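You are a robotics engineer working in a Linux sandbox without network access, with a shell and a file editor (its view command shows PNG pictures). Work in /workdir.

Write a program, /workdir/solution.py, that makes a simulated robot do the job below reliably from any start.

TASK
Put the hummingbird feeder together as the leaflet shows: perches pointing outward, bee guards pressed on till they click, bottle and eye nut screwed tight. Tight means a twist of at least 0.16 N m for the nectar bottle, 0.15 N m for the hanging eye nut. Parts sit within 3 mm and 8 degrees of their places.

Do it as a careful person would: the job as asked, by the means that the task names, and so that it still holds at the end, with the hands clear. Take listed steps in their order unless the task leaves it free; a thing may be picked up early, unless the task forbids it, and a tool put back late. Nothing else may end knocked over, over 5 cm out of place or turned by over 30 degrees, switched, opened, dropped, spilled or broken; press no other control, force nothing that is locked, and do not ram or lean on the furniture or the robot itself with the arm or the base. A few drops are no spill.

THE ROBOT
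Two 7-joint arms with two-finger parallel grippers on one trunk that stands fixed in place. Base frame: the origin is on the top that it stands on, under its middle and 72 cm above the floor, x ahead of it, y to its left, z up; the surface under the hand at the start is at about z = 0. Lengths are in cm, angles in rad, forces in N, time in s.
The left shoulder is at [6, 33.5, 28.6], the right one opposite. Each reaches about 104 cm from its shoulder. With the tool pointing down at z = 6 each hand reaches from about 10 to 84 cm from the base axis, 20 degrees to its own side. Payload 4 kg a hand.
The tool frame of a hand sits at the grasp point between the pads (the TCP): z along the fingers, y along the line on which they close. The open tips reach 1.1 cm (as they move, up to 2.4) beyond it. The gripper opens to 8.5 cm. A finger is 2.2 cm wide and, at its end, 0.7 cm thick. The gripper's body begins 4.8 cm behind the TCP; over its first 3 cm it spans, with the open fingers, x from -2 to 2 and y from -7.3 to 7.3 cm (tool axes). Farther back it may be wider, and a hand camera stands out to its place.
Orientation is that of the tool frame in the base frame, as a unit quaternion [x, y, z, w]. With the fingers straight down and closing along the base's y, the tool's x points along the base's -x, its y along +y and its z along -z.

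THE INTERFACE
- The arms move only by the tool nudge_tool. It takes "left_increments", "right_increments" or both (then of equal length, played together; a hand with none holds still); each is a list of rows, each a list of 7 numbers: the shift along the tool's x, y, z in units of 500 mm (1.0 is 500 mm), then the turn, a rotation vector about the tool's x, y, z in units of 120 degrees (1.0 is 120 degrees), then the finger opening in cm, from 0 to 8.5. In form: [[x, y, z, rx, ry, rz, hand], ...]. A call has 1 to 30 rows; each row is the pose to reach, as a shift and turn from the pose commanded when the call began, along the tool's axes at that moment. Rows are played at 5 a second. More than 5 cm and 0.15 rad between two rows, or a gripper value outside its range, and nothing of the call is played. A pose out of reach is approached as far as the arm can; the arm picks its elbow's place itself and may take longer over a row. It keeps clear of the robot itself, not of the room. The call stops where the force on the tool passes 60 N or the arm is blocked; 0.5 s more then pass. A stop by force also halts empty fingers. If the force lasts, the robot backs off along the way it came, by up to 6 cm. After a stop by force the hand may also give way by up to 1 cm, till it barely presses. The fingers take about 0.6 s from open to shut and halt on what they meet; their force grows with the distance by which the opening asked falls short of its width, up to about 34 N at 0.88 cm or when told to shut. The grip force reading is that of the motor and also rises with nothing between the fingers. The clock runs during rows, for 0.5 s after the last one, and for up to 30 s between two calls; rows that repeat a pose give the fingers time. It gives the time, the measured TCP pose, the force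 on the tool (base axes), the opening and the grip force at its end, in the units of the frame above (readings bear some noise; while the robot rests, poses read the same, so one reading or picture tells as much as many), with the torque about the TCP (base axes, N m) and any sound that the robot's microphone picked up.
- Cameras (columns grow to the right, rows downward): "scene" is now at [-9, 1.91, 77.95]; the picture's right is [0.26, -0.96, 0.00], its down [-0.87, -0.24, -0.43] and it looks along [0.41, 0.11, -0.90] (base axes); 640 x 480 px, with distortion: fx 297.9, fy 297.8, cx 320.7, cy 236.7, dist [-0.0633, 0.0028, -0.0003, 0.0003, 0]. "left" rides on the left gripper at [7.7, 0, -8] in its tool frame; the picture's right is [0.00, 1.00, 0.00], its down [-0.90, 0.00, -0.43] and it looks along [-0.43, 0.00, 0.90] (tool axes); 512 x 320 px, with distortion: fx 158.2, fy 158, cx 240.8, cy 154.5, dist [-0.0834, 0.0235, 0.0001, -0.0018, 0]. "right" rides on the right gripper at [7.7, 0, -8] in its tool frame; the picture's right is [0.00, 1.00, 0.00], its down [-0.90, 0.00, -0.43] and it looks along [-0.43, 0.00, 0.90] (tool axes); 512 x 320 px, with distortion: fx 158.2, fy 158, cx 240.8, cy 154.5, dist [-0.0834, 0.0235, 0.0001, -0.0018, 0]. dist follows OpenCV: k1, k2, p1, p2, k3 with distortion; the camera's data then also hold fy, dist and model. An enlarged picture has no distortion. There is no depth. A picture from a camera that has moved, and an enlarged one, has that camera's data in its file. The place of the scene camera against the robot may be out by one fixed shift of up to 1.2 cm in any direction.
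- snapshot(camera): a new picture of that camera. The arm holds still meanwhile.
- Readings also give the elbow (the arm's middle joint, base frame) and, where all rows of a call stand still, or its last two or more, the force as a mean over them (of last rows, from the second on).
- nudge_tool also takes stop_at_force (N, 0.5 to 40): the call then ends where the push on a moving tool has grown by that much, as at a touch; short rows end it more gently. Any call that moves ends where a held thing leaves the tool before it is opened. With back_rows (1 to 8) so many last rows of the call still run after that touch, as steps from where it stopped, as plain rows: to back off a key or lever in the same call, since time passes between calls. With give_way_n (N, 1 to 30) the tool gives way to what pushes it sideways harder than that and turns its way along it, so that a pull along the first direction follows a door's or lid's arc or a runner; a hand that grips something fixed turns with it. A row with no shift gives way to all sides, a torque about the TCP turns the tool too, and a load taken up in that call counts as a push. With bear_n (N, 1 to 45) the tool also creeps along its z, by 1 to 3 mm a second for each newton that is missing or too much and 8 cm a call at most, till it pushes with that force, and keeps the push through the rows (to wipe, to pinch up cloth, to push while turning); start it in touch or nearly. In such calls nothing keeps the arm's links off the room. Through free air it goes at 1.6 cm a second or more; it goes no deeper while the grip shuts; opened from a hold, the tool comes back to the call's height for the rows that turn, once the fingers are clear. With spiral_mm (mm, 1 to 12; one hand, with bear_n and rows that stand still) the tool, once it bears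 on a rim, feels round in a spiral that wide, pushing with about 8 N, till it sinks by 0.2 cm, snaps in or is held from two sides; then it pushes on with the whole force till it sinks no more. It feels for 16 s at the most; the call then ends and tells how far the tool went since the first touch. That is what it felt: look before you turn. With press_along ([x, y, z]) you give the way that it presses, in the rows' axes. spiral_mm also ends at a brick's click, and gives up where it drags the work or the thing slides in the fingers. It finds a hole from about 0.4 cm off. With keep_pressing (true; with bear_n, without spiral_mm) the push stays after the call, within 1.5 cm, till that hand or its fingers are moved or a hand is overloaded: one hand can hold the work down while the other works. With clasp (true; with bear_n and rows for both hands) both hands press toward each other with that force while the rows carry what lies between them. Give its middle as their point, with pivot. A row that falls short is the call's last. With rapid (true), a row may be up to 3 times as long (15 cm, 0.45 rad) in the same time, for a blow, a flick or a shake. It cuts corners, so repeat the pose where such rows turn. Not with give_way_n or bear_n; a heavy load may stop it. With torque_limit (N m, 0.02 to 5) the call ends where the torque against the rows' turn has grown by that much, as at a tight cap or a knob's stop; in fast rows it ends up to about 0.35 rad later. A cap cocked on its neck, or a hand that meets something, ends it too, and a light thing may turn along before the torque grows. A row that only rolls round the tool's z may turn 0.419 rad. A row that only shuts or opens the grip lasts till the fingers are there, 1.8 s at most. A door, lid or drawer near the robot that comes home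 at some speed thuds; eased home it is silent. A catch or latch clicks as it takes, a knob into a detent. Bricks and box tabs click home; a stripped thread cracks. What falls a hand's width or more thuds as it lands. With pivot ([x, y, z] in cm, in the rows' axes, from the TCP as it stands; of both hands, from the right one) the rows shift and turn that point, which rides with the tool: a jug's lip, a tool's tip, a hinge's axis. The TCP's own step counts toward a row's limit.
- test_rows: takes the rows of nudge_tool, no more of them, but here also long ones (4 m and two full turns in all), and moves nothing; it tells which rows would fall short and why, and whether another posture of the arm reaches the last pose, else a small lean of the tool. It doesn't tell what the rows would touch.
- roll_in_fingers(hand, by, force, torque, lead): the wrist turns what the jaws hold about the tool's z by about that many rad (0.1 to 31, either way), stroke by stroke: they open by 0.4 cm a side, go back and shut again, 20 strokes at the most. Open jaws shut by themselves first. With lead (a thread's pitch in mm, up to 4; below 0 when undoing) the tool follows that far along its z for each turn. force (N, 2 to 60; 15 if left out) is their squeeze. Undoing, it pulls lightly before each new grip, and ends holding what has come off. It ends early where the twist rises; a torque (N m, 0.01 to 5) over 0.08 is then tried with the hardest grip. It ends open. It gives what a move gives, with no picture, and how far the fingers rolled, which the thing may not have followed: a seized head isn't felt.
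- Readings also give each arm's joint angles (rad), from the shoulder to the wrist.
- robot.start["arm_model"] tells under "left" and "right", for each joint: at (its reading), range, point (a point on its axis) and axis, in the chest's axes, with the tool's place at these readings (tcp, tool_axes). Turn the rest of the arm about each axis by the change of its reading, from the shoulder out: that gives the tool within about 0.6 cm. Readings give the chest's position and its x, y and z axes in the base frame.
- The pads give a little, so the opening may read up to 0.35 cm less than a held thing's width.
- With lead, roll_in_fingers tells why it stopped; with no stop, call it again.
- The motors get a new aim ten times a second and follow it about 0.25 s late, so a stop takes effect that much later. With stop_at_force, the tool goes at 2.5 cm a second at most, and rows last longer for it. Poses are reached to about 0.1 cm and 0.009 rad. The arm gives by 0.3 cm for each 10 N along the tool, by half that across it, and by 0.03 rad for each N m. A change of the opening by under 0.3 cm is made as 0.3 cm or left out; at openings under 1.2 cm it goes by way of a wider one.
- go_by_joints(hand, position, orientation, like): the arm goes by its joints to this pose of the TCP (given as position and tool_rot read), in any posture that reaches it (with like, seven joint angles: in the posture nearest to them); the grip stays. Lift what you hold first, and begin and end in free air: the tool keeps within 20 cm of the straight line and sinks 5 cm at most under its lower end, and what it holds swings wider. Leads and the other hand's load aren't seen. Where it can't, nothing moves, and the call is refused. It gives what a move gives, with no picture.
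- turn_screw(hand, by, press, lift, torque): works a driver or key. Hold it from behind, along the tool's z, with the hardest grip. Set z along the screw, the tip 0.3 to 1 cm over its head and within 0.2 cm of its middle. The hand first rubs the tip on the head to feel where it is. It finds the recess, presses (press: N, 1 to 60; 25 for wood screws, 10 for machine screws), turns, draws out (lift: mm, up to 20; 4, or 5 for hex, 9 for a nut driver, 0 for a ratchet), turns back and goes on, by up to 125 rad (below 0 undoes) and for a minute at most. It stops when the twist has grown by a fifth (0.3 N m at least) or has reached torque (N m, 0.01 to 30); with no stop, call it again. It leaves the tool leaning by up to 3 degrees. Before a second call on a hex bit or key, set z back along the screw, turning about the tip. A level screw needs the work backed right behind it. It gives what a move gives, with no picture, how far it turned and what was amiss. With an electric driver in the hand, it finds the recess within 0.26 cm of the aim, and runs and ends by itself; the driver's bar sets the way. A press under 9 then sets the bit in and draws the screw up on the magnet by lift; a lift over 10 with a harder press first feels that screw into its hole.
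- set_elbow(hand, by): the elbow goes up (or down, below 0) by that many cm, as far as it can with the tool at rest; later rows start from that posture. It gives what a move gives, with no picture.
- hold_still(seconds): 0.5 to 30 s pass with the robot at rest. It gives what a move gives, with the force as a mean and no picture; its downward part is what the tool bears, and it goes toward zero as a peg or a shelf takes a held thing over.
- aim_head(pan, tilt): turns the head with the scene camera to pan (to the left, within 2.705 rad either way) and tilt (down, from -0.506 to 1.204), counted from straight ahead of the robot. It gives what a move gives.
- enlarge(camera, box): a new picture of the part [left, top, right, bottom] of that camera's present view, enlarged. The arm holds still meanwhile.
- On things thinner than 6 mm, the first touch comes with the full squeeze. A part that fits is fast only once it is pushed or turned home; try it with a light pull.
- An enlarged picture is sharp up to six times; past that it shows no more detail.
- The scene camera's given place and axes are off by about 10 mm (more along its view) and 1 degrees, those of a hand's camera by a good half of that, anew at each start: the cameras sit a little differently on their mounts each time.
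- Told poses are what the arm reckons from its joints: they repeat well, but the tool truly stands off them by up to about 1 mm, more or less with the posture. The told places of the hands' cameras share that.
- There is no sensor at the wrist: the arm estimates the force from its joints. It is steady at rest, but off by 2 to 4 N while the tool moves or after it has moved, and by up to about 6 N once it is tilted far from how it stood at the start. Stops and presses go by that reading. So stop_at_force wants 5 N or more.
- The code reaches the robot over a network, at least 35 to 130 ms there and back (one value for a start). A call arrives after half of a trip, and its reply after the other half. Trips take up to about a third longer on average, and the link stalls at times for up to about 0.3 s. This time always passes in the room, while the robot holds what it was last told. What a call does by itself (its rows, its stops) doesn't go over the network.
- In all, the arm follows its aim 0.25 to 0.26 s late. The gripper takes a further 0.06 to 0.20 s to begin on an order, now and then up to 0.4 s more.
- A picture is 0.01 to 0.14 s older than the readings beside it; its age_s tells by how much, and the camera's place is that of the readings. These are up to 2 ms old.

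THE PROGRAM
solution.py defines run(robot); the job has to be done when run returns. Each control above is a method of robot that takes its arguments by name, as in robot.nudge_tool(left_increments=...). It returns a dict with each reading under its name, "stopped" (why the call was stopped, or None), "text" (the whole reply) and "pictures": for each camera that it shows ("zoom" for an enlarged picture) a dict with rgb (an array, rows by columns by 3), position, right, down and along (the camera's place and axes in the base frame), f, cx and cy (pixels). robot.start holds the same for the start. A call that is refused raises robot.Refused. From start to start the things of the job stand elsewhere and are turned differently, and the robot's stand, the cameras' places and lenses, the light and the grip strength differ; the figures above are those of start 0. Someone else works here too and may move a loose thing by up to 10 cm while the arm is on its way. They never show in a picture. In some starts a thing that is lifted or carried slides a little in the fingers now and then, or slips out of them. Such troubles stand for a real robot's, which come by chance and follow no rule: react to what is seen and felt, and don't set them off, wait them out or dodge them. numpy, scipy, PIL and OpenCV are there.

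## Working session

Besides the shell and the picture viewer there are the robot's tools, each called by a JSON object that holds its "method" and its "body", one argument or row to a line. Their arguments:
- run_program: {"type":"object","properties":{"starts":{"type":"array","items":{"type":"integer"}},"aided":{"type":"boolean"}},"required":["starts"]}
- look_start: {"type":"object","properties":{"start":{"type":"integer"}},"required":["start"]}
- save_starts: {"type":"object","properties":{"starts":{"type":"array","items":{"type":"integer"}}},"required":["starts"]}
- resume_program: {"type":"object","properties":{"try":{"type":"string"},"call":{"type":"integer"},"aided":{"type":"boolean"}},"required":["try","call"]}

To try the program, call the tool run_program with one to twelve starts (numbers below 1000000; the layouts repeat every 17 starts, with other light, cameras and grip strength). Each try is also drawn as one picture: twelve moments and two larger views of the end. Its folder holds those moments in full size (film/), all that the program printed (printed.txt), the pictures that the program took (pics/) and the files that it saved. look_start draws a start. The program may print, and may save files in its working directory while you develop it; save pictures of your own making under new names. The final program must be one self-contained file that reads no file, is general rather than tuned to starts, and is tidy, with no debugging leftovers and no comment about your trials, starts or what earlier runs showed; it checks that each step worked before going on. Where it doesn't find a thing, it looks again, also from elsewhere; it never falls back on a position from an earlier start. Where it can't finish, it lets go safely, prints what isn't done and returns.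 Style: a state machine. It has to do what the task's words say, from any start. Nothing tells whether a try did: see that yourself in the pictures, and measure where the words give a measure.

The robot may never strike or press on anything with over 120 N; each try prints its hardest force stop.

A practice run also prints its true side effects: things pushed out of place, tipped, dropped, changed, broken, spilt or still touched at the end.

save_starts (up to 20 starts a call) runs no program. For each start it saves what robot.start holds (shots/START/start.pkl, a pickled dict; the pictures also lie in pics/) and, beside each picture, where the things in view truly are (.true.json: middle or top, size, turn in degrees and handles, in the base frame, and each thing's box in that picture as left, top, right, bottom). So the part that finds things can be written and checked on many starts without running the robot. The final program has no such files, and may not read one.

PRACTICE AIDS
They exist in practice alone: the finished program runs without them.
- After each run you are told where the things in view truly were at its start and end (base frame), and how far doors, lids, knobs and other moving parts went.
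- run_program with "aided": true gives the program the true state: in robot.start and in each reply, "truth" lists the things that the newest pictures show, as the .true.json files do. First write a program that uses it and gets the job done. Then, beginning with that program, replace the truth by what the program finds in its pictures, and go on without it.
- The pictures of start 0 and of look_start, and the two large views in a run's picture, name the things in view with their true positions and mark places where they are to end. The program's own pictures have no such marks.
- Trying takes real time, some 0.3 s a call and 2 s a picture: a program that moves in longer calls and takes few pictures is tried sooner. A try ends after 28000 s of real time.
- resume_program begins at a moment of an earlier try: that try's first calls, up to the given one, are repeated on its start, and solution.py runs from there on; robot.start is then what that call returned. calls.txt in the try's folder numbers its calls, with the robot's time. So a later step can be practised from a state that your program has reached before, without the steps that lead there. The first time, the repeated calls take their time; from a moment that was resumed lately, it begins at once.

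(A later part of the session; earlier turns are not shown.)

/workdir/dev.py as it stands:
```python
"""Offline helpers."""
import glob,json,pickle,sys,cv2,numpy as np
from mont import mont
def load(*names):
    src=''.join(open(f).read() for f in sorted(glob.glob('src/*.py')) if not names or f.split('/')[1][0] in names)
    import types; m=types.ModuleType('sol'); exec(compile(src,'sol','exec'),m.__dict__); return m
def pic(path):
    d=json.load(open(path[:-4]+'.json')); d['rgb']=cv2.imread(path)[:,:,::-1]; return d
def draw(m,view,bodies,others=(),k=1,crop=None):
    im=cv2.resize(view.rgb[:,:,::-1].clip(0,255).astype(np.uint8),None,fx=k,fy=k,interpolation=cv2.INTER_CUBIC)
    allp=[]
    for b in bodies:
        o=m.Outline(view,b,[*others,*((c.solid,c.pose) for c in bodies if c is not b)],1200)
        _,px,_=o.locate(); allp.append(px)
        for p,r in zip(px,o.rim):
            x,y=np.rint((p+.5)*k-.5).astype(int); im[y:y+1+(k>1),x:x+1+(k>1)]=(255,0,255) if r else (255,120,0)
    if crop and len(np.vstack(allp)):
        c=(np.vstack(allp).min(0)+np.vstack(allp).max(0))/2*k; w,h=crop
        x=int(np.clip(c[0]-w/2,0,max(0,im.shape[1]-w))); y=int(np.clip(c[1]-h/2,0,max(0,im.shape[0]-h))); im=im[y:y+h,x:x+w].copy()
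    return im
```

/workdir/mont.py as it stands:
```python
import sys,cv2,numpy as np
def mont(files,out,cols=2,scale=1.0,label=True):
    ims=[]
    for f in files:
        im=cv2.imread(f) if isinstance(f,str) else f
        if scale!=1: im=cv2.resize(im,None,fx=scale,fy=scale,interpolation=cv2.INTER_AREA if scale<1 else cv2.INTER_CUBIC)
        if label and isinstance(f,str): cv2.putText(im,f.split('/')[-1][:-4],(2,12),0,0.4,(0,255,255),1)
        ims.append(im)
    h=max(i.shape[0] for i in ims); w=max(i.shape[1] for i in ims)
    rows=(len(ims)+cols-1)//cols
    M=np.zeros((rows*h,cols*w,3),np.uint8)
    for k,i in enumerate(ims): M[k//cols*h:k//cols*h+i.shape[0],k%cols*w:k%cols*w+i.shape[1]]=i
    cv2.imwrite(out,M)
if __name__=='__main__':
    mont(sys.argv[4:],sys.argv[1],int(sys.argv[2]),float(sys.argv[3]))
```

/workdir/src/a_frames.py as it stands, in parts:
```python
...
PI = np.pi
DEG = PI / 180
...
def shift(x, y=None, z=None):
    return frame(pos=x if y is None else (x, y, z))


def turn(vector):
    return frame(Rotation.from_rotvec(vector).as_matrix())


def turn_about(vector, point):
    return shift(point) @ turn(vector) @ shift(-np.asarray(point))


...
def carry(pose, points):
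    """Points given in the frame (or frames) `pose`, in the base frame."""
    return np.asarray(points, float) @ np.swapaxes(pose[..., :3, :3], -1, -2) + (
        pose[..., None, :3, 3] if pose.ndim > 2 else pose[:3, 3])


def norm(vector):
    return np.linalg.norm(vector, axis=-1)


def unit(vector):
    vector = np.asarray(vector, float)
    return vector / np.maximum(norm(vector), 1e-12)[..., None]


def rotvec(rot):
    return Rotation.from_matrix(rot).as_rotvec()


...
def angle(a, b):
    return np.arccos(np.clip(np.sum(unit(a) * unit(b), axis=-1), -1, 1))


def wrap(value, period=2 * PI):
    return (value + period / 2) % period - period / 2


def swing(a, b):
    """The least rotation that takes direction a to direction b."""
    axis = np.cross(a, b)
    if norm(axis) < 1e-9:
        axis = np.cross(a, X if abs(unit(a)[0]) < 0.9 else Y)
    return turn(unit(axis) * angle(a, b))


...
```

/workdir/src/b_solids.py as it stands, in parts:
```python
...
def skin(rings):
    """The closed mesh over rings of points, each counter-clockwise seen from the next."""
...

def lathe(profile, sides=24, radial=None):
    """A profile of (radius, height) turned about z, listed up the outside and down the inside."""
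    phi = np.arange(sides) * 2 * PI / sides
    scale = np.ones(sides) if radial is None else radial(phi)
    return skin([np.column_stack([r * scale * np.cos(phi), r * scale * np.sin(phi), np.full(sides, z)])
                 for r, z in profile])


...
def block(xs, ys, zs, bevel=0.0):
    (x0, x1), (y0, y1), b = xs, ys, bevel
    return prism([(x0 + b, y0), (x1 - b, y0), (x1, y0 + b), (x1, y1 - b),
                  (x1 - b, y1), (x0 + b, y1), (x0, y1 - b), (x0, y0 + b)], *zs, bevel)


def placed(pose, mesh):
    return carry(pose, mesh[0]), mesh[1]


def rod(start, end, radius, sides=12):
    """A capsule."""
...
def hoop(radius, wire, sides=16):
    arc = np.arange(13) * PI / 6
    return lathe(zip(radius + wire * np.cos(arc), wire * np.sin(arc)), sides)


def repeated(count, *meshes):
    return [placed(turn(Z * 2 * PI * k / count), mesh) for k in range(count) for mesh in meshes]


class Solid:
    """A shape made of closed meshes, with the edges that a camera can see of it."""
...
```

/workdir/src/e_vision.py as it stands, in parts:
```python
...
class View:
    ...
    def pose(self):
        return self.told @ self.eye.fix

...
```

View /workdir/tmp/a.png

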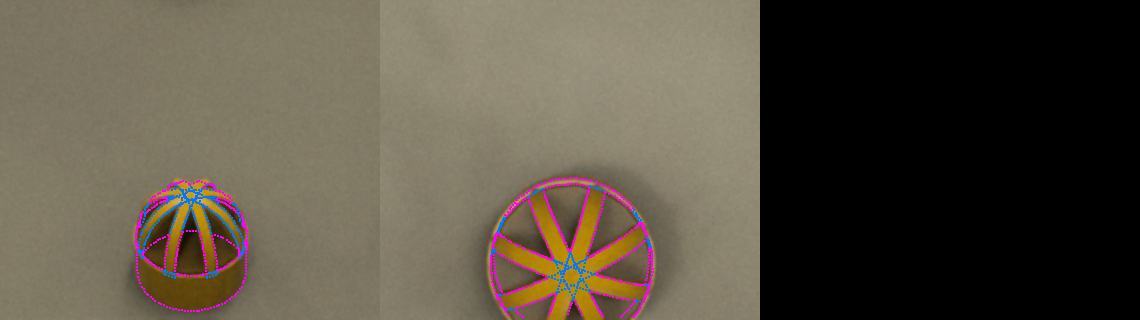

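```bash
cd /workdir; cat > src/c_parts.py <<'E'

# ---------------------------------------------------------------- the things on the table

class Grip:
    """A way to pinch a part: the closing axis, the places that the pads should cover, and the width."""

    def __init__(self, axis, places, width, exact=True):
        self.axis, self.places, self.width, self.exact = unit(axis), np.array(places, float), width, exact


def round_grips(width, heights, count=12, spread=0.0, off_centre=0.0):
    """Grips across the z axis, from evenly spaced sides."""
    return [Grip(turn(Z * a)[:3, 0], carry(turn(Z * a), [(off_centre * (-1) ** k, y, z) for z in heights
                                                       for y in {-spread, 0.0, spread}]), width)
            for k, a in enumerate(np.arange(count) * 2 * PI / count)]


class Kind:
    """A sort of thing. Its z axis points up when it is assembled.

    period: the turn about z that leaves it looking the same, 0 if any does.
    rests: the (tilt, spin) angles in degrees at which it lies on a table, the handiest first.
    leans: other tilts at which it may be found.
    """

    def __init__(self, name, meshes, colour=None, count=1, period=2 * PI, rests=((0, 0),), leans=(),
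                 grips=(), inner=1.0, spacing=0.25):
        self.name, self.colour, self.count, self.period = name, colour, count, period
        self.grips, self.inner = list(grips), inner
        self.solid = Solid(*meshes, spacing=spacing)
        self.tree = cKDTree(self.solid.cloud)
        self.paints = [(colour, self.solid)]
        self.rests = [turn(Y * tilt * DEG) @ turn(Z * spin * DEG) for tilt, spin in rests]
        spins = np.arange(0, period, PI / 6) if period > PI / 2 else [0.0]
        tipped = [turn(Y * tilt * DEG) @ turn(Z * spin) for tilt in leans for spin in spins]
        self.attitudes, self.resting = [], []
        for k, lie in enumerate(self.rests + tipped):
            span = max(period, 0.1) if abs(lie[2, 2]) > 0.999 else 2 * PI
            yaws = np.arange(0, span - 0.01, np.clip(0.8 / self.solid.radius, 4 * DEG, 15 * DEG))
            self.attitudes += [self.lowered(turn(Z * yaw) @ lie) for yaw in yaws]
            self.resting += [k < len(rests)] * len(yaws)
        self.attitudes, self.resting = np.array(self.attitudes), np.array(self.resting)

    def lowered(self, pose, level=0.0):
        """The pose, moved up or down until the lowest point is at a level."""
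        return shift(0, 0, level - carry(pose, self.solid.points)[:, 2].min()) @ pose

    def at_rest(self, pose):
        """The nearest pose in which it would lie on the table, and how far it has to tip for that."""
        up = pose[2, :3]
        ups = [rest[2, :3] for rest in self.rests]
        if self.period < PI / 2:
            ups = [np.r_[unit(up[:2] + 1e-9) * norm(other[:2]), other[2]] for other in ups]
        nearest = min(ups, key=lambda other: angle(up, other))
        tip = rotvec(swing(pose[:3, :3] @ nearest, Z)[:3, :3])
        return self.lowered(turn_about(tip, carry(pose, self.solid.middle)) @ pose), norm(tip)


def pipe(inner, outer, bottom, top, sides=24):
    return lathe([(inner, bottom), (outer, bottom), (outer, top), (inner, top), (inner, bottom)], sides)


def disc(radius, bottom, top, sides=24):
    return lathe([(0, bottom), (radius, bottom), (radius, top), (0, top)], sides)


def basin_meshes():
    dish = lathe([(0, 0), (7.02, 0), (7.02, 2.0), (6.62, 2.0), (6.62, 0.3), (1.6, 0.3), (1.6, 3.4),
                  (1.32, 3.4), (1.32, 1.0), (0, 1.0)], 48)
    tube = lathe([(0, 0.25), (0.37, 0.25), (0.37, 3.9), (0.3, 4.08), (0.17, 4.08), (0.17, 4.05), (0, 4.05)], 16)
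    socket = lathe([(0, 0), (0.72, 0), (0.72, 1.8), (0.44, 1.8), (0.325, 1.65), (0.325, 0.4), (0, 0.4)],
                   4, np.sqrt(2))
    return [dish] + repeated(5, placed(shift(TUBE_CIRCLE, 0, 0), tube),
                             placed(shift(SOCKET_CIRCLE, 0, 0) @ turn(Z * PI / 4), socket))


def cover_meshes():
    plate = lathe([(1.9, 0), (7.2, 0), (7.2, 0.35), (2.3, 0.35), (2.3, 1.4), (1.9, 1.4), (1.9, 0)], 48)
    return [plate] + repeated(5, placed(shift(TUBE_CIRCLE, 0, 0), disc(0.485, 0.34, 0.355, 16)))


def flower_meshes():
    phi = np.arange(40) * PI / 20
    aside = wrap(phi, 2 * PI / 5) / (PI / 5)
    edge = 1.905 - 0.2 * aside ** 2 - 0.05 * aside ** 4
    rings = [(0.7, 0.2), (edge, 0.37), (edge, 0.89), (0.7, 0.75), (0.7, 0.2)]
    petals = skin([np.column_stack([r * np.cos(phi), r * np.sin(phi), z + 0 * phi]) for r, z in rings])
    return [petals, lathe([(0.45, 0), (0.91, 0), (0.91, 0.9), (0.575, 0.9), (0.45, 0.77), (0.45, 0)])]


def guard_meshes():
    arc, around = np.linspace(0, PI, 9)[:, None], np.arange(10) * PI / 5
    out = 0.08 * np.cos(around)
    rib = skin(np.stack([(0.74 + out) * np.cos(arc), -0.08 * np.sin(around) + 0 * arc,
                         0.7 + (0.85 + out) * np.sin(arc)], -1))
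    return [pipe(0.79, 0.85, 0, 0.76)] + [placed(turn(Z * k * PI / 4), rib) for k in range(4)]


def perch_meshes():
    return [block((-0.6, 0.6), (-0.62, 0.62), (0, 1.2), 0.1), block((-0.29, 0.29), (-0.29, 0.29), (-1.3, 0.1), 0.05),
            rod((0, 0, 0.66), (3.42, 0, 0.66), 0.25), rod((3.42, -1.49, 0.66), (3.42, 1.49, 0.66), 0.31)]


def perch_grips():
    face = [(x, 0, z) for x in (-0.35, 0.35) for z in (0.35, 0.85)]
    shaft = [(x, 0, 0.66) for x in (1.2, 1.85, 2.5)]
    ends = [(1.56, y, 0.66) for y in (-0.4, 0, 0.4)]
    return ([Grip(side * Y, face, 1.24) for side in (1, -1)]
            + [Grip((0, np.cos(a), np.sin(a)), shaft, 0.5, exact=False) for a in np.arange(16) * PI / 8]
            + [Grip(side * X, ends, 4.33, exact=False) for side in (1, -1)])


def bottle_meshes():
    return [lathe([(0, 0), (1.2, 0), (1.2, 1.4), (2.17, 1.4), (2.17, 1.9), (1.4, 1.9), (2.5, 3.4), (2.8, 4.2),
                   (2.8, 12.3), (2.7, 12.65), (2.45, 12.9), (2.45, 13.35), (0, 13.35)], 32)]


def rack_meshes():
    posts = [block((-0.88, 0.88), (0.82, 2.58), (0.5, 2.6)), block((-0.8, 0.8), (-0.75, -0.25), (0.5, 2.95))]
    return [block((-15.45, 15.45), (-2.93, 2.93), (0, 1.1))] + [
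        placed(shift(6.6 * k, 0, 0), post) for k in range(-2, 3) for post in posts]


TUBE_CIRCLE, SOCKET_CIRCLE, FIFTH = 4.7, 8.15, 2 * PI / 5
STUD = disc(0.38, 13.3, 16.35, 16)
TUMBLED = np.arange(20, 180, 20)

BASIN = Kind("basin", basin_meshes(), "white", period=FIFTH)
COVER = Kind("cover", cover_meshes(), "red", period=FIFTH, leans=(10, 20), grips=round_grips(4.6, (0.8, 1.2), 20))
FLOWER = Kind("flower", flower_meshes(), "white", 5, FIFTH, ((0, 0), (180, 0)), TUMBLED,
              round_grips(3.6, (0.65,), 10, 0.7, 0.09), spacing=0.15)
GUARD = Kind("bee guard", guard_meshes(), "gold", 5, PI / 4, ((0, 0), (90, 0)), (20, 40, 60, 115, 140, 160, 180),
             round_grips(1.7, (0.3, 0.5, 0.7)), inner=0.5, spacing=0.1)
PERCH = Kind("perch", perch_meshes(), "green", 5, rests=((24, 0), (176, 0)), leans=TUMBLED,
             grips=perch_grips(), inner=0.3, spacing=0.15)
BOTTLE = Kind("bottle", bottle_meshes() + [STUD], "red", period=0, rests=((90, 0), (0, 0)), leans=(70, 80, 100, 110),
              grips=round_grips(5.6, (10.2, 10.8, 11.4)) + round_grips(5.6, (7.4, 8.0, 8.6)), spacing=0.35)
BOTTLE.paints += [("gold", Solid(STUD)), ("white", BOTTLE.solid)]
MOAT = Kind("ant moat", [lathe([(0.45, 0), (2.25, 0), (2.66, 2.15), (2.38, 2.15), (2.0, 0.3), (0.9, 0.3), (0.9, 2.0),
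                                (0.57, 2.0), (0.45, 1.85), (0.45, 0)], 32)],
            "green", period=0, rests=((0, 0), (180, 0)), leans=TUMBLED, grips=round_grips(5.3, (1.5, 1.8, 2.1)))
NUT = Kind("eye nut", [lathe([(0, 0.9), (0.5, 0.9), (0.5, 0), (1.19, 0), (1.19, 1.12), (0, 1.12)]),
                       placed(shift(0, 0, 2.6) @ turn(Y * PI / 2), hoop(1.2, 0.235))],
           "gold", period=PI, rests=((0, 0), (109, 0)), leans=TUMBLED, spacing=0.15,
           grips=round_grips(2.37, (0.4, 0.7, 1.0), 4)
           + [Grip(side * Y, [(0, 0, z) for z in (2.3, 2.6, 2.9)], 2.87, exact=False) for side in (1, -1)])
RACK = Kind("rack", rack_meshes(), "wood", inner=0.5, spacing=0.35)
STAND = Kind("stand", [block((-3.55, 3.55), (-3.55, 3.55), (0, 1.1)), pipe(1.3, 2.4, 0.5, 2.75)], "wood",
             period=PI / 2, inner=0.5, spacing=0.3)
SHEET = turn(Y * PI / 6)
LEAFLET = Kind("leaflet", [placed(SHEET, block((0, 0.3), (-21.2, 21.2), (0, 30.3))),
                           block((0, 18.8), (-21.2, 21.2), (0, 0.2))], inner=0.0, spacing=1.0)
LEAFLET.paints = [(colour, LEAFLET.solid) for colour in ("red", "green", "gold", "wood", "white")]
TABLE_SIZE = np.array([123.5, 86.0])
TABLE = Kind("table", [block(*np.outer(TABLE_SIZE, [-0.5, 0.5]), (-0.05, 0))], period=PI, inner=0.0, spacing=10)
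PARTS = (COVER, FLOWER, GUARD, PERCH, BOTTLE, MOAT, NUT)
BY_SIZE = (COVER, BOTTLE, RACK, STAND, MOAT, FLOWER, PERCH, NUT, GUARD)
E
python - <<'E'
import re
s=open('/workdir/src/b_solids.py').read()
s=s.replace('''def lathe(profile, sides=24, radial=None):''','''def lathe(profile, sides=24, scale=1.0):''').replace('''    scale = np.ones(sides) if radial is None else radial(phi)
''','')
open('/workdir/src/b_solids.py','w').write(s)
E
cd /workdir; python -c "
import time; t=time.time()
from dev import *
m=load('a','b','c'); print(time.time()-t)
import numpy as np
for k in (m.BASIN,*m.BY_SIZE,m.LEAFLET,m.TABLE):
    S=k.solid; a,b,c=S.points[S.faces].transpose(1,0,2)
    print(k.name,len(S.faces),len(S.cloud),len(k.attitudes),round(S.radius,2),'vol',round((np.cross(a,b)*c).sum()/6,2))
from scipy.spatial import ConvexHull
for k,com in ((m.PERCH,[1.25,0,.45]),(m.NUT,[0,0,1.05]),(m.GUARD,[0,0,.7])):
    H=ConvexHull(k.solid.points); d=m.unit(np.random.randn(3000,3)); P=k.solid.points[H.vertices]-com
    for it in range(600):
        h=d@P.T; w=np.exp((h-h.max(1,keepdims=True))/.01); w/=w.sum(1,keepdims=True); g=w@P; d=m.unit(d-.01*(g-(g*d).sum(1,keepdims=True)*d))
    up=-d; tilt=np.degrees(np.arccos(up[:,2])); spin=np.degrees(np.arctan2(up[:,1],-up[:,0]))
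    import collections; print(k.name,collections.Counter(zip((tilt/3).round()*3,(spin/6).round()*6)).most_common(7))
" | sed 's/np.float64//g'
```

```text
3.337620496749878
basin 1768 11488 16 9.67 vol 110.66
cover 896 5776 126 7.23 vol 58.46
bottle 768 2663 326 8.26 vol 270.92
rack 176 4600 90 15.79 vol 241.51
stand 208 2370 11 5.21 vol 83.89
ant moat 576 2100 194 2.87 vol 15.78
flower 560 1867 202 2.01 vol 6.47
perch 416 1254 2352 2.79 vol 3.84
eye nut 576 1608 1188 2.34 vol 5.44
bee guard 832 1396 174 1.18 vol 0.01
leaflet 32 2715 90 26.61 vol 544.84
table 16 117 45 75.25 vol 531.05
perch [(((177.0), (0.0)), 1030), (((27.0), (-0.0)), 577), (((90.0), (-108.0)), 248), (((75.0), (-108.0)), 236), (((90.0), (108.0)), 226), (((75.0), (108.0)), 193), (((75.0), (102.0)), 178)]
eye nut [(((0.0), (-6.0)), 469), (((90.0), (-132.0)), 257), (((90.0), (132.0)), 248), (((90.0), (-48.0)), 241), (((90.0), (48.0)), 211), (((108.0), (174.0)), 201), (((108.0), (-174.0)), 191)]
bee guard [(((0.0), (-18.0)), 235), (((0.0), (-12.0)), 234), (((117.0), (24.0)), 162), (((117.0), (-24.0)), 156), (((117.0), (156.0)), 156), (((117.0), (-66.0)), 155), (((117.0), (-114.0)), 148)]
```

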